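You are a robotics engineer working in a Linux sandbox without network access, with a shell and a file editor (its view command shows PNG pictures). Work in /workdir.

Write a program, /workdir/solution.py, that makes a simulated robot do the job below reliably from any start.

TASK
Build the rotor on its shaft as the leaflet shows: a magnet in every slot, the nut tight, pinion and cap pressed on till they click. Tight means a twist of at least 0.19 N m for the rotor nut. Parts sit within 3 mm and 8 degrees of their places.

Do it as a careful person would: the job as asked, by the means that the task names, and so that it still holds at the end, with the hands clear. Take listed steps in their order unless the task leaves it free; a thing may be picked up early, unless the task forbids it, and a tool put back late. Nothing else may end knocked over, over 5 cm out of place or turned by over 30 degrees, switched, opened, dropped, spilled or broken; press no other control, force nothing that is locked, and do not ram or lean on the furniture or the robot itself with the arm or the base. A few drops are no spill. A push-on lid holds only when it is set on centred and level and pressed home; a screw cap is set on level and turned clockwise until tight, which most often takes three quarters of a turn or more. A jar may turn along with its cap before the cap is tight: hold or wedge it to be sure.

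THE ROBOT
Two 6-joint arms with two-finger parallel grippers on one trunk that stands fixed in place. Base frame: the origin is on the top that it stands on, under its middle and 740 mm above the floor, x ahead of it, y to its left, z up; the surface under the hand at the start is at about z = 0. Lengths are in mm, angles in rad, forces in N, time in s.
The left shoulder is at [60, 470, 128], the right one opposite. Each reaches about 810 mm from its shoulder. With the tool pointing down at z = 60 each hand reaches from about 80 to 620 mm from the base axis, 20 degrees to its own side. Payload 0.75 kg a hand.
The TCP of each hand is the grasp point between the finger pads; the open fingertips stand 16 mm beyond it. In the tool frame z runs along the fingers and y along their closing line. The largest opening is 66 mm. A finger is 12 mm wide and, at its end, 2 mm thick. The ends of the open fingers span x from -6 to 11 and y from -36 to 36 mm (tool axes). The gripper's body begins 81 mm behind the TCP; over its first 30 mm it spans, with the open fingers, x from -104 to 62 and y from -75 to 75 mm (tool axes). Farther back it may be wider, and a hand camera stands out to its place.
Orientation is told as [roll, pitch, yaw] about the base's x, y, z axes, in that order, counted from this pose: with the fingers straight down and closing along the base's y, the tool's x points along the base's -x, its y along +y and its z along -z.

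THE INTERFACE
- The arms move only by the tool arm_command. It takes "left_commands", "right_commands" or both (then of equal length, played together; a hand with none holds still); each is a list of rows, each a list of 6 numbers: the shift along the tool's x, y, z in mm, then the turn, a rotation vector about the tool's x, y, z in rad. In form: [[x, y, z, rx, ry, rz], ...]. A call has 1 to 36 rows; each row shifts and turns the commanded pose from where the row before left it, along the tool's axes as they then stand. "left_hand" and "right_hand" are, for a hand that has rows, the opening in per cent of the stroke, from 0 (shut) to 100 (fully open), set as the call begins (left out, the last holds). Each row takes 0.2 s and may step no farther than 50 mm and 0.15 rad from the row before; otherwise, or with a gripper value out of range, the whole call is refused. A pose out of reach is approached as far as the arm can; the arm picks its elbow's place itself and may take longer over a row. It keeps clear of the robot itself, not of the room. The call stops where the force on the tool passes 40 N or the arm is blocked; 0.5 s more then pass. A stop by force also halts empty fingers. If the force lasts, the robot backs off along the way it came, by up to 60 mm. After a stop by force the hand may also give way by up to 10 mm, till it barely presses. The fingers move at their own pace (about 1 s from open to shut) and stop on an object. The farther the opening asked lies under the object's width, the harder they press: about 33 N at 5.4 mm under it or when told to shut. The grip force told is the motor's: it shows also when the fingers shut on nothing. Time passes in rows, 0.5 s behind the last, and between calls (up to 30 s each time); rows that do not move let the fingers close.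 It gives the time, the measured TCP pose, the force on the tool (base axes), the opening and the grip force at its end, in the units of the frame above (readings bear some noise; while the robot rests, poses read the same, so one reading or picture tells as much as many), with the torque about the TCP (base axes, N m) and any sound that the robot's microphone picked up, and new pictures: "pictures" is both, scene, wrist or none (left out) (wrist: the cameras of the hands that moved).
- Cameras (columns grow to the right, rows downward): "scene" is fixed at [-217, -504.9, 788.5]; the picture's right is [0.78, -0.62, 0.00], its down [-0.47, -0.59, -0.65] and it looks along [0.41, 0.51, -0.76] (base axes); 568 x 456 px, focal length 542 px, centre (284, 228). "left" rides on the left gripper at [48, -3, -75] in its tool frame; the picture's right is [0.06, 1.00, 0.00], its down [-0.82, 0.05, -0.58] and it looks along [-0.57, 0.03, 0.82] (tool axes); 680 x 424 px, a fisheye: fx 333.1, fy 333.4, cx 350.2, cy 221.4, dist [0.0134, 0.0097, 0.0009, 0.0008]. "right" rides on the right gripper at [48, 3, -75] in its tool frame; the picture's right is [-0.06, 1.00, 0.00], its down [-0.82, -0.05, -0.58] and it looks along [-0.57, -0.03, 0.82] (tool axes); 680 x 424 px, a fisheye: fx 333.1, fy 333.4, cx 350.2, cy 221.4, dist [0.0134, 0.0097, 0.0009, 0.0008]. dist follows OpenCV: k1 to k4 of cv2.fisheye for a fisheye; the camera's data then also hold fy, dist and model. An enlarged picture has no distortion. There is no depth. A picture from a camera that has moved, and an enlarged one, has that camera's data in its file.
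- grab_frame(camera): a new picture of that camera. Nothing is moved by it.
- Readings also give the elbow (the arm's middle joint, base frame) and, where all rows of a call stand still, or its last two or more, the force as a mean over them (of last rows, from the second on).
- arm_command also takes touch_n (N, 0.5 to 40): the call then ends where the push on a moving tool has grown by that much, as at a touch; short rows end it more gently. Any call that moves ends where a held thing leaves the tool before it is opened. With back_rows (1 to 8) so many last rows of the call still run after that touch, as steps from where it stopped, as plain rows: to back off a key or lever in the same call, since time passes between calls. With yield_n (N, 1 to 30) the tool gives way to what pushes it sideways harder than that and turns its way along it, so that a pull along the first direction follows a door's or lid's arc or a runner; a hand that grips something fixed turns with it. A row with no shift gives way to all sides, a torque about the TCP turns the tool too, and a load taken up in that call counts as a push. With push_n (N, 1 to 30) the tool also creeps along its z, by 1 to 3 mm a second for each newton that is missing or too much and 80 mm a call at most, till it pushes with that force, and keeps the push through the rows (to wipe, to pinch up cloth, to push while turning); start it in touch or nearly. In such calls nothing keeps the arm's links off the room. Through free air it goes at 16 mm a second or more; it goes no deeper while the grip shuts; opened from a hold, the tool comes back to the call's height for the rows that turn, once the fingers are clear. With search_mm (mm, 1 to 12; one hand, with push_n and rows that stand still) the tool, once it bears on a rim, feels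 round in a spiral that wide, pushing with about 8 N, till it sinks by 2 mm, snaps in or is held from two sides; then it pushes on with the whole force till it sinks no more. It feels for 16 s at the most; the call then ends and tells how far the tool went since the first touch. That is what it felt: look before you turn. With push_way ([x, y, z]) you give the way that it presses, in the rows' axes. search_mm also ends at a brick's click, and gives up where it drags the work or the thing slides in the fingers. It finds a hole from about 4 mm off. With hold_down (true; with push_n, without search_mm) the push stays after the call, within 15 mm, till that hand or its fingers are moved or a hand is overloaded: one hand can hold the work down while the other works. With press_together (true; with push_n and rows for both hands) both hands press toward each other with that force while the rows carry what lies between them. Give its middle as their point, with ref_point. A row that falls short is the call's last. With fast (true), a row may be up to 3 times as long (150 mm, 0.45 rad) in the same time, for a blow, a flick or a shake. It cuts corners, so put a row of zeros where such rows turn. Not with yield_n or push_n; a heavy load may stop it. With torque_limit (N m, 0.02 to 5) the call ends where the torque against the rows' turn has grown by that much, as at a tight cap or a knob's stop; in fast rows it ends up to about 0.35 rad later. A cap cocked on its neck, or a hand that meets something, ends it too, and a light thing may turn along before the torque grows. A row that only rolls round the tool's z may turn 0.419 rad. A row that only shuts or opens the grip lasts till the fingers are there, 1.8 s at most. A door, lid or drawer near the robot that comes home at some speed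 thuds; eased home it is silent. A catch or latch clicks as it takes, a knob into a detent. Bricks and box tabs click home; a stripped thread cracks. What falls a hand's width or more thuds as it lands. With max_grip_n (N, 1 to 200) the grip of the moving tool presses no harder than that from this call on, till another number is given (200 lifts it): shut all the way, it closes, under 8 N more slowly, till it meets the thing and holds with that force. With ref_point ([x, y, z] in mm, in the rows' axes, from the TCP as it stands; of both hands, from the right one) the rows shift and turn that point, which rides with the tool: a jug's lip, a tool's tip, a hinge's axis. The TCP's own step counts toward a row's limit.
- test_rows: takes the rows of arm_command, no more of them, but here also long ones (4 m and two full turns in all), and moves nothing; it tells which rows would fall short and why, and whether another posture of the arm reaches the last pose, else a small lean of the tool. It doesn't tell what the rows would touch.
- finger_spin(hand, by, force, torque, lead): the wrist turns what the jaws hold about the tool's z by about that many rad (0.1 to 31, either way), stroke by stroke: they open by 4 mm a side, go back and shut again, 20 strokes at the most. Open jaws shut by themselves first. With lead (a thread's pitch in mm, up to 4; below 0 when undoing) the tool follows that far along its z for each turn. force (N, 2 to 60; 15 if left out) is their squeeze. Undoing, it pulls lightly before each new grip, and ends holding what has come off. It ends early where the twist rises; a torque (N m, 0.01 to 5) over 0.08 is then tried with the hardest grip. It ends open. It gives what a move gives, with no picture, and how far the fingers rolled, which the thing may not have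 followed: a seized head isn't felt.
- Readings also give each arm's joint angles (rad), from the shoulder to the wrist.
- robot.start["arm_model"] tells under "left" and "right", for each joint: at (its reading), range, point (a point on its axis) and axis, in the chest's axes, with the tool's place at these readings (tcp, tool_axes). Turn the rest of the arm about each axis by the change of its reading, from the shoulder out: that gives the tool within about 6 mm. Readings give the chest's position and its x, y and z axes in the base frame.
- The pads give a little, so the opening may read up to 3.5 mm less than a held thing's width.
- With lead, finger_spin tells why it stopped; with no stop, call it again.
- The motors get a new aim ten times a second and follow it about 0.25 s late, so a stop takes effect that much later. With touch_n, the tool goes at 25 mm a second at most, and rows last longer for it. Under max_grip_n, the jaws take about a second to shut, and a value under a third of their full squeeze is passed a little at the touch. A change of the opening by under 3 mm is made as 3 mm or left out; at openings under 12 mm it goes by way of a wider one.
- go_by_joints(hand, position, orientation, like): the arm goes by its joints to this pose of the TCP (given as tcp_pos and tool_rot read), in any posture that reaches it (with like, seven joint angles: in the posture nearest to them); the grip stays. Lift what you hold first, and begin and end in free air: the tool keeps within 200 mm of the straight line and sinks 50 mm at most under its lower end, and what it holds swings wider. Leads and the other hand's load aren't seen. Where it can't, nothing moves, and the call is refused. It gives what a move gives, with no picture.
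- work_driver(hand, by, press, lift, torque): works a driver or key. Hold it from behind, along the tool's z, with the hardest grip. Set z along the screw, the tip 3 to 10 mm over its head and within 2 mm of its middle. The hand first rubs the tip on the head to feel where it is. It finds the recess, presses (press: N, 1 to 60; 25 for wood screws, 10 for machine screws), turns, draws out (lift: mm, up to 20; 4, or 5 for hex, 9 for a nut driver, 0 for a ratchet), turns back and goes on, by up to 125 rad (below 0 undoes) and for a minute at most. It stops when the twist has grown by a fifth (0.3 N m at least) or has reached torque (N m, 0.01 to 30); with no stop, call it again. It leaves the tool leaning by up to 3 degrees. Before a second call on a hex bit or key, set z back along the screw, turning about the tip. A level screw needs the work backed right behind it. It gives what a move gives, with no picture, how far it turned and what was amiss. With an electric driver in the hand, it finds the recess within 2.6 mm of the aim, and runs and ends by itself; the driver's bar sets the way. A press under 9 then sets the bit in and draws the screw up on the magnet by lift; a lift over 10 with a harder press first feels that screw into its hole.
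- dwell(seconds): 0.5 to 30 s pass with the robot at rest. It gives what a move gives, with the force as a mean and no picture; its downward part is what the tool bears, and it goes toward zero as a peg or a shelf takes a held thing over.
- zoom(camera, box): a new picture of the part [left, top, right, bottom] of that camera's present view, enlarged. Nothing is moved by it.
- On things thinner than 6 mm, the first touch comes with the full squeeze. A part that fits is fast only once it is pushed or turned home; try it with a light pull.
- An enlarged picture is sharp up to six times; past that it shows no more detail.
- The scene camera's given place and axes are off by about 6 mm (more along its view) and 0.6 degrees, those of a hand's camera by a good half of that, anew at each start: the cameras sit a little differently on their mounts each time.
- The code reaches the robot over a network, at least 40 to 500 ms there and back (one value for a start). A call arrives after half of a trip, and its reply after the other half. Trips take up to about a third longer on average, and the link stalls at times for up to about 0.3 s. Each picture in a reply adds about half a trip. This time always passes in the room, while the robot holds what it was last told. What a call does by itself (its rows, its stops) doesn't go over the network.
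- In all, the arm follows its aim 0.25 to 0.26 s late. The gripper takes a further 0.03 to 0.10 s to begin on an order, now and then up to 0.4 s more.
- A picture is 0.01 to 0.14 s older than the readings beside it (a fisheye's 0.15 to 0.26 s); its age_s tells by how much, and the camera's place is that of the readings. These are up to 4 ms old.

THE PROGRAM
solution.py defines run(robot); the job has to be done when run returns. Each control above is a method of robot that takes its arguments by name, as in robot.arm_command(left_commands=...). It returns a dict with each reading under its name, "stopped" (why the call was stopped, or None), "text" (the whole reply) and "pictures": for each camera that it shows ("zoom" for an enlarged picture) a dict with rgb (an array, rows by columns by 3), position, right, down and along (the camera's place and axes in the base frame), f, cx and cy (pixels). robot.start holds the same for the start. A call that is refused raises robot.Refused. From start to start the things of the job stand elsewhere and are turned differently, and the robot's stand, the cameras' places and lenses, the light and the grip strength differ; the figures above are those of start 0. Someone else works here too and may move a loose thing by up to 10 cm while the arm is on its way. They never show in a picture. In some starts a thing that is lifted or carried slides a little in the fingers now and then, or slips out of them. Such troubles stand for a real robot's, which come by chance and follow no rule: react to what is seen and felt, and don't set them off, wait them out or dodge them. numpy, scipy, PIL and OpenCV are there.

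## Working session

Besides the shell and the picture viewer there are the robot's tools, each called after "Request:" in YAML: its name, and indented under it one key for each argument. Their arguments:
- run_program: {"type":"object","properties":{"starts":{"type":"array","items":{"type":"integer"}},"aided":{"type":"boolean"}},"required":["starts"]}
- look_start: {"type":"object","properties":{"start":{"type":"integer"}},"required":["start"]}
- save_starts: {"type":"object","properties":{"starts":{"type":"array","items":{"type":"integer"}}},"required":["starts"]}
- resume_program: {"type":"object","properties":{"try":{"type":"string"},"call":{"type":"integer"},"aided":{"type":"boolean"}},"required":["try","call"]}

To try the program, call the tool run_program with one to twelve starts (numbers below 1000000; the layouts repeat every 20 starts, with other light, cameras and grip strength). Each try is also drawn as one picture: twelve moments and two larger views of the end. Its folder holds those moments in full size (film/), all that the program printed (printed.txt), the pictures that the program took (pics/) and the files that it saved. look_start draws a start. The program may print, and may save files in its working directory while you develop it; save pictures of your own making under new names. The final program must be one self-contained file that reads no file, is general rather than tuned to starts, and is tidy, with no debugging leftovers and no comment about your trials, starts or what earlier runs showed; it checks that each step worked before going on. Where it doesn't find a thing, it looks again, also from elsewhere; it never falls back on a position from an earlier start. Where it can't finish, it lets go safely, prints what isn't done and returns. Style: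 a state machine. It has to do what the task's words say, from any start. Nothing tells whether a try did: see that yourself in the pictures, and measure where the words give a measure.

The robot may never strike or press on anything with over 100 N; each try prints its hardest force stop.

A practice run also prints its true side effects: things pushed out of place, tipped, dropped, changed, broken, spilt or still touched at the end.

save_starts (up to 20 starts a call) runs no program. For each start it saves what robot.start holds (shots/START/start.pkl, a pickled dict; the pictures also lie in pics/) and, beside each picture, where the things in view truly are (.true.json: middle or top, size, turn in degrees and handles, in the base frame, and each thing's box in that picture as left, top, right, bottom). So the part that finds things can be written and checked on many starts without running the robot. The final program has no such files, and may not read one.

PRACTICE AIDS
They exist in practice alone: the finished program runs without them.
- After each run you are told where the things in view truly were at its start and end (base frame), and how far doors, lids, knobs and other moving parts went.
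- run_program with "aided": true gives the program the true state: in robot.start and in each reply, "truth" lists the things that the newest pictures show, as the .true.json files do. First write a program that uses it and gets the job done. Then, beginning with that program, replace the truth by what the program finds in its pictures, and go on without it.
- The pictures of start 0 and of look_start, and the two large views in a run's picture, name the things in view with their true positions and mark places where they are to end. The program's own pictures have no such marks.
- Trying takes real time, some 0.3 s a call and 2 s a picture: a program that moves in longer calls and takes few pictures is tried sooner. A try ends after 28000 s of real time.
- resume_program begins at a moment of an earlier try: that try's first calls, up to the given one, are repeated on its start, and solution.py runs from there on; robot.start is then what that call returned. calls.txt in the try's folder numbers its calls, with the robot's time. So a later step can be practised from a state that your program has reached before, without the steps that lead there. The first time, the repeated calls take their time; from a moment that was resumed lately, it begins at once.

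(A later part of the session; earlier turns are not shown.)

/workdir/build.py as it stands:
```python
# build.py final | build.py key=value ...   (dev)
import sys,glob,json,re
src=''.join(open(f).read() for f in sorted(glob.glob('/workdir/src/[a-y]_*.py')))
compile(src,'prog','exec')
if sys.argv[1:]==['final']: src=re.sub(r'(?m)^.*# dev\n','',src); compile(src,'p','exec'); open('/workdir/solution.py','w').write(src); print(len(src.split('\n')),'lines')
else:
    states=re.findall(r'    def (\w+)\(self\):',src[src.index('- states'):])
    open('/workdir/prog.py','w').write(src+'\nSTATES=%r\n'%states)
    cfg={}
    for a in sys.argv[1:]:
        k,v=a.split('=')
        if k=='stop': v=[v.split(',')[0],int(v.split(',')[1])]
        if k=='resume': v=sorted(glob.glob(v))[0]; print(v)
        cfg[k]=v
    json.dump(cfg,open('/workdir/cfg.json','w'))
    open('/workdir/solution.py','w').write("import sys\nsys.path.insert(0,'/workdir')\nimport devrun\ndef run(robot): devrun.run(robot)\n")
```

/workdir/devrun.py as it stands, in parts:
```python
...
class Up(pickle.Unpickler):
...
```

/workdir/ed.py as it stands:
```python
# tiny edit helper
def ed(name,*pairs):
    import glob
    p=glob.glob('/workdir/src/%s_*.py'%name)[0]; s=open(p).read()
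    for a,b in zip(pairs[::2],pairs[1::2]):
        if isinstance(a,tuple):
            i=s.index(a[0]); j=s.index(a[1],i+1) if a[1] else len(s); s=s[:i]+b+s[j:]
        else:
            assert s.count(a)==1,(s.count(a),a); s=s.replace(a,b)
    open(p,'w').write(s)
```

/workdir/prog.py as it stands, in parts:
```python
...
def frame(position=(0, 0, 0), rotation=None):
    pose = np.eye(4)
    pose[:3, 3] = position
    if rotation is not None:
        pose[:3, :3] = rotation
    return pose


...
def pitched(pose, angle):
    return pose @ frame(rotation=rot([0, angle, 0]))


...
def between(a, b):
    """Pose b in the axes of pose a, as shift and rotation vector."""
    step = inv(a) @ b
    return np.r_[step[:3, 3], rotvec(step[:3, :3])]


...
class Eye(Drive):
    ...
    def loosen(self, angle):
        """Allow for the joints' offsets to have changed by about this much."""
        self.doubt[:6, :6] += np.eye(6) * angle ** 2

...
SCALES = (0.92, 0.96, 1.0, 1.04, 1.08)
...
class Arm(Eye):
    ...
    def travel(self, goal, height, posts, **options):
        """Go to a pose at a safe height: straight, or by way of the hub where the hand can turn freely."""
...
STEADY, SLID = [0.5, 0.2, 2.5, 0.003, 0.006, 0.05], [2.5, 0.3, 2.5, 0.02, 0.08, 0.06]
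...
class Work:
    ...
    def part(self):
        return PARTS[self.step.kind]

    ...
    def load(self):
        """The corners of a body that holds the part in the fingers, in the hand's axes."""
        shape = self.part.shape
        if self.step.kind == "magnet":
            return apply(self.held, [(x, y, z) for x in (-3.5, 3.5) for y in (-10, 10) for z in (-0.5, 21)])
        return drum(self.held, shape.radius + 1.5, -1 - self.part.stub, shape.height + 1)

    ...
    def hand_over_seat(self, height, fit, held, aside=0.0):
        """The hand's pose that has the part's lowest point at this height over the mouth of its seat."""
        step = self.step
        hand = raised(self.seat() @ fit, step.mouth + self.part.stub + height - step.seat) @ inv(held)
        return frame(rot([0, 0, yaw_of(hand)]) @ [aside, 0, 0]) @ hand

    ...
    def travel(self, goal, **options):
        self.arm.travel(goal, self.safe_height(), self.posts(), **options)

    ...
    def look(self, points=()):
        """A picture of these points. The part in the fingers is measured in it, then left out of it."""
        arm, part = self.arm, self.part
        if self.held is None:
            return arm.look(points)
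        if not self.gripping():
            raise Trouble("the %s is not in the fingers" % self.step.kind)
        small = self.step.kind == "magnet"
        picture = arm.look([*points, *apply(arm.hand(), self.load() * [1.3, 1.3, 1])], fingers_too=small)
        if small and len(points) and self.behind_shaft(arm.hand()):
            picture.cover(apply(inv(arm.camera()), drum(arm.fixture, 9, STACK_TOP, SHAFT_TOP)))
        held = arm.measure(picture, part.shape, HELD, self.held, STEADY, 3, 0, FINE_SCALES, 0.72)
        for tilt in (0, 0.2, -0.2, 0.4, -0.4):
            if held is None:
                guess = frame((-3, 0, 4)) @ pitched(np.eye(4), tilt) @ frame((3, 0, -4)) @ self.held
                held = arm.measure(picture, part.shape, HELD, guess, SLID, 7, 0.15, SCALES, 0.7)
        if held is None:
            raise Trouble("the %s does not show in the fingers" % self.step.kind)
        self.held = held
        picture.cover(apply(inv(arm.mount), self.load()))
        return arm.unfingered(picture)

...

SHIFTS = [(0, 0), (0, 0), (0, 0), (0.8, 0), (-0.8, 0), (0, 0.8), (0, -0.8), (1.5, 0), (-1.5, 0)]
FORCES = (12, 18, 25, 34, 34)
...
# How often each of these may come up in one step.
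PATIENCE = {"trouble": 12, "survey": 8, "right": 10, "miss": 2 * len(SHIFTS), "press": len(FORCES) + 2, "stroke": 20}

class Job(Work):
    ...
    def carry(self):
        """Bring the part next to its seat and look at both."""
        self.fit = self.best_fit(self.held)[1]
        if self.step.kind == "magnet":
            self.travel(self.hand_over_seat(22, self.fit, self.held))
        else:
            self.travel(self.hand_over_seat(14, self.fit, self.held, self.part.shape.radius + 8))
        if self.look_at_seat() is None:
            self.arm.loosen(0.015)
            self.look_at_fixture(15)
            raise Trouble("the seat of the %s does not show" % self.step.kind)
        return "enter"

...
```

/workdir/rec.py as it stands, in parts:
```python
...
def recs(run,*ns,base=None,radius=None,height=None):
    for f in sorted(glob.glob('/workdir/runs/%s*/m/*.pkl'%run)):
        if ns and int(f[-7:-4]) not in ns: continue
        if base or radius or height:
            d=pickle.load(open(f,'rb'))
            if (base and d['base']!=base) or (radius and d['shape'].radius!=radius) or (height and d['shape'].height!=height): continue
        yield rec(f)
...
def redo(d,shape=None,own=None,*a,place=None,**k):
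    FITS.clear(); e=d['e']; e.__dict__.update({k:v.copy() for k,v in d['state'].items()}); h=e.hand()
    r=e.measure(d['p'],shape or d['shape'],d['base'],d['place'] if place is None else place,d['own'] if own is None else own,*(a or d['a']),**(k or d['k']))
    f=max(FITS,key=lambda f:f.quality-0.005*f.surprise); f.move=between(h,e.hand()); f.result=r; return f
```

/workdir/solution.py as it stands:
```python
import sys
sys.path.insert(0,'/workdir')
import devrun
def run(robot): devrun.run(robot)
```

```bash
cd /workdir; awk '/CHOOSE 15/{f=1} f' runs/051_start113/out.txt | grep -E "see|sunk|CARRY|ENTER|TROU" | sed -n 33,44p | cut -c1-135; grep -E "see (15[1-6]|17[1-6]) " runs/051_start123/out.txt | cut -c1-80; python3 - <<'E'
import cv2,glob,numpy as np
fs=['051_start113/m/*_150.jpg','051_start113/m/*_152.jpg','051_start113/m/*_164.jpg','051_start113/m/*_174.jpg','051_start123/m/*_147.jpg','051_start123/m/*_152.jpg','051_start123/m/*_171.jpg','051_start123/m/*_174.jpg']
ims=[cv2.resize(cv2.imread(glob.glob('runs/'+f)[0]),(420,420)) for f in fs]
cv2.imwrite('/tmp/a.png',np.vstack([np.hstack(ims[:4]),np.hstack(ims[4:])]))
E
```

```text
 430  821.9 CARRY 15 ring
 432  824.5   see 172 l hand r28 q0.71 v0.88 s2 FAIL
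 432  824.5   see 173 l hand r28 q1.00 v0.88 s3 hand[ 0.  -0.  -0.  -0.1 -0.  -0. ] own[  0.   -0.   -1.1 -32.2 -37.2  39. ]
 432  824.5   see 174 l fixture r59 q0.00 v0.00 s0 FAIL
 432  824.5   see 175 l fixture r59 q0.00 v0.00 s0 FAIL
 433  824.5   see 176 l hand r28 q0.98 v0.88 s0 hand[ 0.  -0.  -0.  -0.1 -0.  -0. ] own[ 0.   0.  -0.  -0.7 -0.2 -0.2]
 433  824.5   see 177 l fixture r59 q0.00 v0.00 s0 FAIL
 433  824.5   see 178 l fixture r59 q0.00 v0.00 s0 FAIL
 433  824.5 TROUBLE the seat of the ring does not show
 435  827.5 CARRY 15 ring
 437  829.3   see 179 l hand r28 q1.00 v0.88 s0 hand[ 0.  0. -0. -0. -0. -0.] own[ 0.   0.  -0.  -0.6 -0.4  0.8]
 437  829.3   see 180 l fixture r59 q0.00 v0.00 s0 FAIL
 413  967.6   see 151 l hand r14 q0.58 v0.81 s5 FAIL
 413  967.6   see 152 l hand r14 q0.63 v0.79 s0 FAIL
 413  967.6   see 153 l hand r14 q0.65 v0.79 s3 FAIL
 413  967.6   see 154 l hand r14 q0.64 v0.80 s10 FAIL
 413  967.6   see 155 l hand r14 q0.38 v0.81 s6 FAIL
 413  967.6   see 156 l hand r14 q0.35 v0.78 s2 FAIL
 441 1028.0   see 171 l hand r14 q0.69 v0.82 s4 FAIL
 441 1028.0   see 172 l hand r14 q0.68 v0.82 s1 FAIL
 441 1028.0   see 173 l hand r14 q0.67 v0.82 s5 FAIL
 441 1028.0   see 174 l hand r14 q0.68 v0.82 s10 FAIL
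 441 1028.0   see 175 l hand r14 q0.30 v0.79 s3 FAIL
 441 1028.0   see 176 l hand r14 q0.34 v0.79 s2 FAIL
```

View /tmp/a.png

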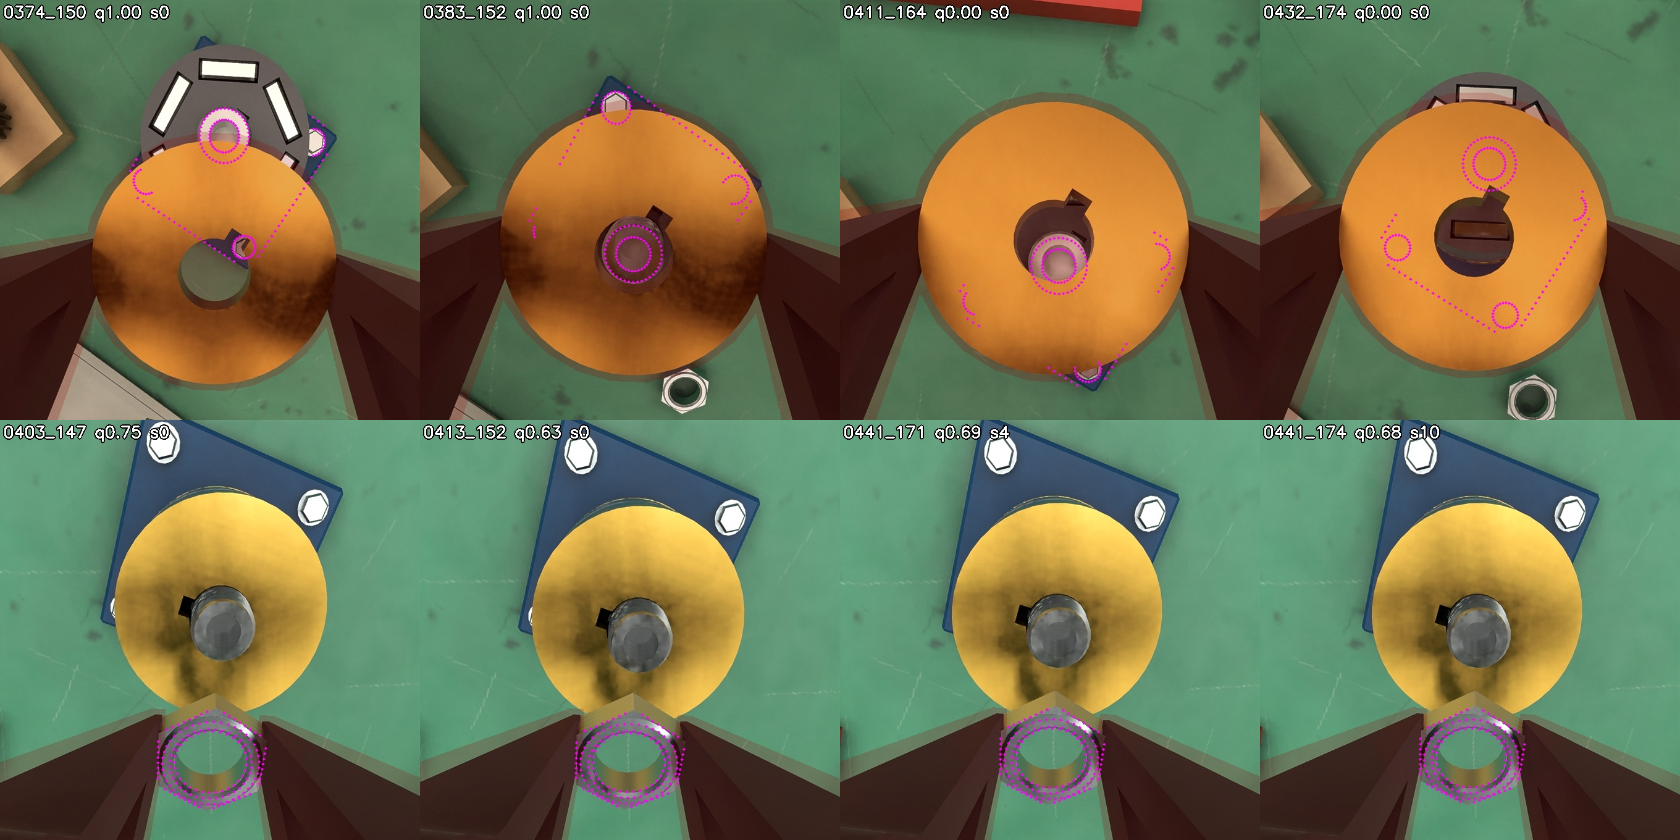

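```bash
cd /workdir; awk '/CHOOSE 16/{f=1} f' runs/051_start115/out.txt | head -16 | cut -c1-140; echo; awk '/CHOOSE 16/{f=1} f' runs/051_start122/out.txt | grep -E "r14|SCREW|TIGH|short|sunk" | cut -c1-140 | head -30 | grep -v SCREW;  awk '/CHOOSE 19/{f=1} f' runs/051_start120/out.txt | head -8 | cut -c1-140; python3 - <<'E'
import sys; sys.path.insert(0,'/workdir')
import devrun,glob,numpy as np
from prog import *
np.set_printoptions(suppress=True,precision=1,linewidth=200)
for f in sorted(glob.glob('runs/051_start115/ck/*_16.pkl'))[:6]:
    st,j=devrun.Up(open(f,'rb')).load(); print(f[-22:],j.spot and (j.spot.kind,j.spot.side,j.spot.place[:2,3],round(j.spot.score,2)),j.arms['left'].fixture[:2,3],[(s.kind,s.side[0],s.place[:2,3],round(float(s.score),2)) for s in j.spots if s.kind=='nut'])
E
```

```text
 343  684.2 CHOOSE 16 nut
 343  684.2 FIND 16 nut
 343  684.2 SURVEY 16 nut
 351  696.3 CHOOSE 16 nut
 351  696.3 FIND 16 nut
 351  696.3 FETCH 16 nut
 353  699.6   see 145 l bench r14 q1.00 v1.00 s0 hand[0. 0. 0. 0. 0. 0.] own[   1.2   -0.4    1.1   -3.9   -0.7 -435.7]
 356  709.8   see 146 l bench r14 q1.00 v1.00 s0 hand[0. 0. 0. 0. 0. 0.] own[ 3.3 -0.1  0.6 -5.2 -2.5  3.2]
 365  730.5 RIGHT 16 nut
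 367  735.1   see 147 l bench r14 q1.00 v1.00 s0 hand[0. 0. 0. 0. 0. 0.] own[-0.2 -0.1  1.2 -3.4 -4.8 -0.7]
 367  735.1 FIND 16 nut
 369  739.2   see 148 l bench r14 q1.00 v1.00 s0 hand[-1.   1.  -1.2  4.6  4.7 -0.3] own[-1.3  0.5  0.  -0.1 -0.1 -0.3]
 369  739.2 PICK 16 nut
 373  745.8   see 149 l hand r14 q0.98 v0.81 s1 hand[-0.  0.  0. -0.  0.  0.] own[-0.4 -0.   0.  -1.  -1.5 -3.8]
 373  745.8 CARRY 16 nut
 375  752.5   see 150 l hand r14 q0.87 v0.80 s0 hand[ 0. -0. -0. -0.  0. -0.] own[ 0.   0.  -0.  -0.8 -0.2 -1. ]

 383  783.7   see 151 l bench r14 q0.98 v1.00 s0 hand[ 0.1 -0.1 -0.4 -0.2 -0.8  0.4] own[  0.6  -6.    0.    0.2  -0.  -58.9]
 388  792.2   see 152 l hand r14 q0.94 v0.82 s1 hand[ 0. -0. -0.  0. -0. -0.] own[ 0.4  0.  -0.2 -1.4  3.   1.3]
 390  799.7   see 153 l hand r14 q0.75 v0.83 s5 hand[ 0.   0.  -0.  -0.   0.1 -0. ] own[ 0.6 -0.  -4.  -0.1  7.3 -3.6]
 392  802.0   see 155 l hand r14 q0.77 v0.83 s1 hand[-0.  -0.   0.  -0.   0.1  0. ] own[-0.1  0.   0.1 -0.1  4.5  2.5]
 393  804.7   = sunk 7.134
 393  804.7   = short 5.456
 399  812.1   see 158 l fixture r14 q0.99 v1.00 s0 hand[-0.  -0.1  0.  -0.   0.2  0.2] own[  0.1  -0.1   0.   -1.8  -0.1 -13.7]
 408  825.3   see 160 l fixture r14 q0.99 v1.00 s0 hand[-0.1  0.   0.  -0.1  0.1 -0. ] own[ -0.   -0.1  -1.4  -0.3  -0.5 -14.2]
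 417  838.8   see 162 l fixture r14 q1.00 v1.00 s1 hand[ 0.   0.1 -0.   0.  -0.1  0. ] own[ -0.1   0.2  -1.3  -0.7  -0.2 -24. ]
 428  855.5   see 164 l fixture r14 q1.00 v1.00 s0 hand[ 0.   0.1 -0.   0.1 -0.1  0.1] own[ -0.1   0.1  -1.1  -2.6   0.6 -19.4]
 437  871.7   see 166 l fixture r14 q0.99 v1.00 s0 hand[-0.  -0.   0.  -0.   0.1  0.1] own[  0.   -0.   -1.4  -1.1   0.5 -23.8]
 441  882.9 TIGHTEN 16 nut
 456  896.2   see 167 l fixture r14 q1.00 v1.00 s0 hand[ 1.3  0.5  0.2 -0.7 -2.4  2.1] own[   0.    -0.     0.6    0.1    1.9 -450. ]
 482  948.9   = sunk 9.205
 484  951.6   = short 0.679
 517 1015.0   = sunk 1.316
 520 1019.7   = short 14.801
 555 1086.8   = sunk 1.832
 561 1096.2   = sunk 1.715
 569 1109.1   = sunk 1.967
 577 1122.2   = sunk 2.397
 587 1138.2   = sunk 2.525
 595 1151.2   = sunk 2.874
 608 1170.7   = sunk 1.886
 501  959.3 CHOOSE 19 cap
 501  959.3 FIND 19 cap
 503  964.4   see 174 r bench r8.5 q0.11 v1.00 s0 FAIL
 503  964.4 SURVEY 19 cap
 511  976.0 CHOOSE 19 cap
 511  976.0 FIND 19 cap
 513  981.9   see 175 r bench r8.5 q1.00 v1.00 s0 hand[ 0.5 -0.1  0.5 -0.4 -2.5 -0.2] own[ 1.3  1.8 -0.  -0.1 -0.   0. ]
 513  981.9 PICK 19 cap
/ck/0343_choose_16.pkl ('ring', 'left', array([ 85., 193.]), np.float32(0.98)) [201.1  38.8] [('nut', 'l', array([218., 121.]), 0.92), ('nut', 'l', array([57., 72.]), 0.34)]
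15/ck/0343_find_16.pkl ('nut', 'left', array([218., 121.]), np.float32(0.92)) [201.1  38.8] [('nut', 'l', array([57., 72.]), 0.34)]
/ck/0343_survey_16.pkl ('nut', 'left', array([218., 121.]), np.float32(0.92)) [201.1  38.8] [('nut', 'l', array([57., 72.]), 0.34)]
/ck/0351_choose_16.pkl ('nut', 'left', array([218., 121.]), np.float32(0.92)) [201.1  38.8] [('nut', 'l', array([215., 119.]), 0.91)]
5/ck/0351_fetch_16.pkl ('nut', 'left', array([215., 119.]), np.float32(0.91)) [201.1  38.8] []
15/ck/0351_find_16.pkl ('nut', 'left', array([215., 119.]), np.float32(0.91)) [201.1  38.8] []
```

```bash
cd /workdir; for r in runs/03[89]* runs/04[45]* runs/051*; do awk -v r=$r '/CHOOSE 19/{n=1} /CHOOSE 20/{if(n&&c>1)printf "%s:%s\n", substr(r,6,3) "/" substr(r,15), s} n&&/= miss/{gsub(/.*= miss/,""); s=s $0} n&&/= sunk/{c++; s=s sprintf("%.1f ",$NF)}' $r/out.txt 2>/dev/null; done | sed 's/  */ /g' | cut -c1-420; awk '/CHOOSE 19/{f=1} f' runs/051_start122/out.txt | grep -E "see|sunk" | cut -c1-130 | sed -n '2,12p'
```

```text
038/67: [ 0.12 -0.35]2.1 [0.1 0.15]7.7 
038/70: [-0.43 -0.54]1.2 [ 0.05 -0.17]2.0 [ 0.3 -0.26]7.3 
039/72: [-0.18 -0.45]2.2 [ 0.27 -0.2 ]8.2 
039/77: [-0.37 0.41]1.9 [ 0.17 -0.34]7.7 
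039/79: [0.04 0.21]2.7 [-0.24 -0.27]2.0 [-0.32 -0.26]6.8 
051/119: [-0.27 -0.22]1.8 [0.25 0.22]7.4 
051/122: [ 0.25 -0.24]1.8 [ 0.27 -0.04]1.7 [ 0.35 -0.28]2.0 [-0.35 -0.11]2.4 [-0.15 0.06]2.5 [ 0.15 -0.24]2.9 [-0.07 -0.3 ]1.9 [-0.04 -0.34]1.5 [0.02 0.11]2.4 [-0.24 0.23]1.8 [-0.28 -0.23]2.6 [-0.41 0.45]7.7 
 548 1071.4   see 188 r hand r8.5 q1.00 v0.61 s5 hand[ 0.  0.  0. -0. -0.  0.] own[-1.  -0.   0.   0.1 -4.2 -1. ]
 550 1078.4   see 189 r hand r8.5 q0.92 v0.58 s0 hand[ 0.  0.  0. -0. -0. -0.] own[-0.1  0.   0.2 -0.1 -0.3 -0.1]
 550 1078.4   see 190 r fixture r59 q0.99 v0.86 s2 hand[-1.   0.2  1.5 -2.2 -1.5 -1.5] own[-0.  -0.  -0.   0.1 -0.  -0. ]
 553 1082.4   see 191 r hand r8.5 q0.92 v0.60 s0 hand[ 0. -0. -0. -0.  0.  0.] own[ 0.  -0.  -1.   0.   0.6  0.2]
 553 1082.4   see 192 r fixture r59 q1.00 v0.70 s1 hand[ 0.3 -0.2 -0.2 -0.6  1.1  0.6] own[ 0.   0.  -0.  -0.1 -0.   0. ]
 555 1086.8   = sunk 1.832
 557 1089.5   see 193 r hand r8.5 q0.97 v0.60 s0 hand[ 0. -0. -0. -0.  0. -0.] own[ 0.  -0.  -0.  -0.   0.4  0.1]
 557 1089.5   see 194 r fixture r59 q0.97 v0.84 s1 hand[-0.1  0.1  0.1  0.6 -0.7 -0.7] own[-0.  -0.   0.   0.1 -0.   0. ]
 559 1091.9   see 195 r hand r8.5 q0.97 v0.60 s0 hand[-0. -0.  0. -0.  0. -0.] own[-0.  -0.   0.  -0.   0.3  0. ]
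 559 1091.9   see 196 r fixture r59 q0.98 v0.70 s1 hand[ 0.3 -0.1  0.1 -0.8  0.9  0.7] own[ 0.   0.  -0.  -0.1 -0.  -0. ]
 561 1096.2   = sunk 1.715
```

```bash
cd /workdir; python3 - <<'E'
from ed import ed
ed('i',
'SHIFTS = [(0, 0), (0, 0), (0, 0), (0.8, 0), (-0.8, 0), (0, 0.8), (0, -0.8), (1.5, 0), (-1.5, 0)]',
'# A spiral of places about the middle of a seat, for one try at entering after the other.\nSHIFTS = [(0, 0), *(0.33 * k ** 0.5 * np.array([np.cos(2.4 * k), np.sin(2.4 * k)]) for k in range(30))]',
'"miss": 2 * len(SHIFTS),','"miss": len(SHIFTS),',
'''            self.travel(self.hand_over_seat(14, self.fit, self.held, self.part.shape.radius + 8))
''','''            aside = self.part.shape.radius + 8 + 12 * (self.tries["unseen"] % 3)
            self.travel(self.hand_over_seat(14, self.fit, self.held, aside))
''',
'''            self.arm.loosen(0.015)
''','''            self.tries["unseen"] += 1
            self.arm.loosen(0.015)
''')
ed('h',
'''        for tilt in (0, 0.2, -0.2, 0.4, -0.4):
''','''        for tilt, least in ((0, 0.7), (0.2, 0.7), (-0.2, 0.7), (0.4, 0.7), (-0.4, 0.7), (0, 0.55)):
''',
'''SLID, 7, 0.15, SCALES, 0.7)''','''SLID, 7, 0.15, SCALES, least)''')
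E
awk 'length>120' src/*.py; python3 - <<'E'
from rec import *
for d in recs('051_start123',base='hand',radius=14):
    if d['own'] is not None and d['own'][0]<1 and d['r'] is None:
        s=''
        for t in (0,.2,-.2):
            g=frame((-3,0,4))@pitched(np.eye(4),t)@frame((3,0,-4))@d['place']
            f=redo(d,None,SLID,7,0.15,SCALES,0.1,place=g); r=f.result
            s+=' | q%.2f %s'%(f.quality,None if r is None else between(d['place'],r).round(2))
        print(d['f'][-12:],s)
E
```

```text
0413_151.pkl  | q0.63 [-0.14 -0.29 -0.03 -0.04  0.03  0.  ] | q0.65 [-0.23 -0.46  0.18 -0.05  0.03  0.  ] | q0.64 [-0.06 -0.11 -0.26 -0.04  0.02  0.  ]
0417_157.pkl  | q0.67 [-0.14 -0.24 -0.1  -0.04  0.03  0.  ] | q0.68 [-0.2  -0.36  0.06 -0.05  0.03  0.  ] | q0.67 [-0.06 -0.07 -0.31 -0.04  0.02  0.  ]
0421_163.pkl  | q0.67 [-0.22 -0.37  0.1  -0.05  0.03  0.01] | q0.67 [-0.3  -0.53  0.29 -0.05  0.03  0.01] | q0.69 [-0.14 -0.21 -0.11 -0.04  0.03  0.01]
0441_171.pkl  | q0.68 [ 0.04  0.04 -2.26 -0.03  0.01 -0.01] | q0.67 [-0.03 -0.09 -2.1  -0.03  0.02 -0.01] | q0.68 [ 0.12  0.21 -2.48 -0.02  0.01 -0.01]
0445_177.pkl  | q0.66 [ 0.05  0.06 -2.28 -0.02  0.01 -0.01] | q0.66 [-0.03 -0.09 -2.09 -0.03  0.02 -0.01] | q0.67 [ 0.15  0.25 -2.52 -0.02  0.01 -0.01]
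0449_183.pkl  | q0.67 [ 0.04  0.06 -2.27 -0.02  0.01 -0.01] | q0.67 [-0.05 -0.09 -2.08 -0.03  0.02 -0.01] | q0.70 [ 0.12  0.21 -2.46 -0.02  0.01 -0.01]
```

```bash
cd /workdir; cat sl.py | head -30; python3 sl.py 0{1,2,3}{0,1,2,3,4,5,6,7,8,9} 051 2>/dev/null | grep -o -E "(DROP|MISS) [a-z]+[0-9]+/[a-z]+" | sort | uniq -c | tr '\n' ' ' | sed 's/  */ /g'
```

```text
import glob,re,sys
for f in sorted(sum([glob.glob('/workdir/runs/%s*/out.txt'%r) for r in sys.argv[1:]],[])):
    out=[]; st=kind=''
    for l in open(f):
        w=l.split()
        if len(w)>4 and w[2].isupper() and w[3].isdigit(): st,kind=w[2][:2].lower(),w[4][:3]+w[3]
        if ' see ' in l and ' hand r' in l and 'own' in l and st!='pr':
            v=[float(x) for x in re.findall(r'-?\d+\.?\d*',l.split('own')[1])]
            if abs(v[2])>1.1 or abs(v[4])>40 or (abs(v[0])>1.5 and st!='pi'): out.append('%s/%s[%.1f,%.1f,%d]'%(kind,st,v[0],v[2],v[4]))
        if 'held thing' in l or 'not in the fingers' in l or 'has left' in l: out.append('DROP %s/%s'%(kind,st))
        if 'fingers missed' in l: out.append('MISS %s/%s'%(kind,st))
    print(f.split('/')[-2],' '.join(out))
 1 DROP bea18/lo 1 DROP cor8/pi 1 DROP mag5/ca 1 DROP mag5/in 1 DROP nut16/ca 1 DROP nut16/pi 2 DROP rin0/ca 1 DROP rin0/re 1 DROP rin15/ca 1 MISS bea18/pi 1 MISS cap19/pi 2 MISS cor1/pi 1 MISS cor8/pi 2 MISS nut16/pi 2 MISS nut16/sc 2 MISS rin0/pi 2 MISS rin15/pi 
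```

```bash
cd /workdir; python3 build.py "drop=[0,1,8,15]/[2,3,4,5,6,7,9,10,11,12,13,14]/[16,17,18,19]"; cat cfg.json; rm -rf /tmp/src_052; cp -r src /tmp/src_052; df -h /workdir | tail -1
```

```text
{"drop": "[0,1,8,15]/[2,3,4,5,6,7,9,10,11,12,13,14]/[16,17,18,19]"}/dev/vda        252G   22G   60G  27% /
```

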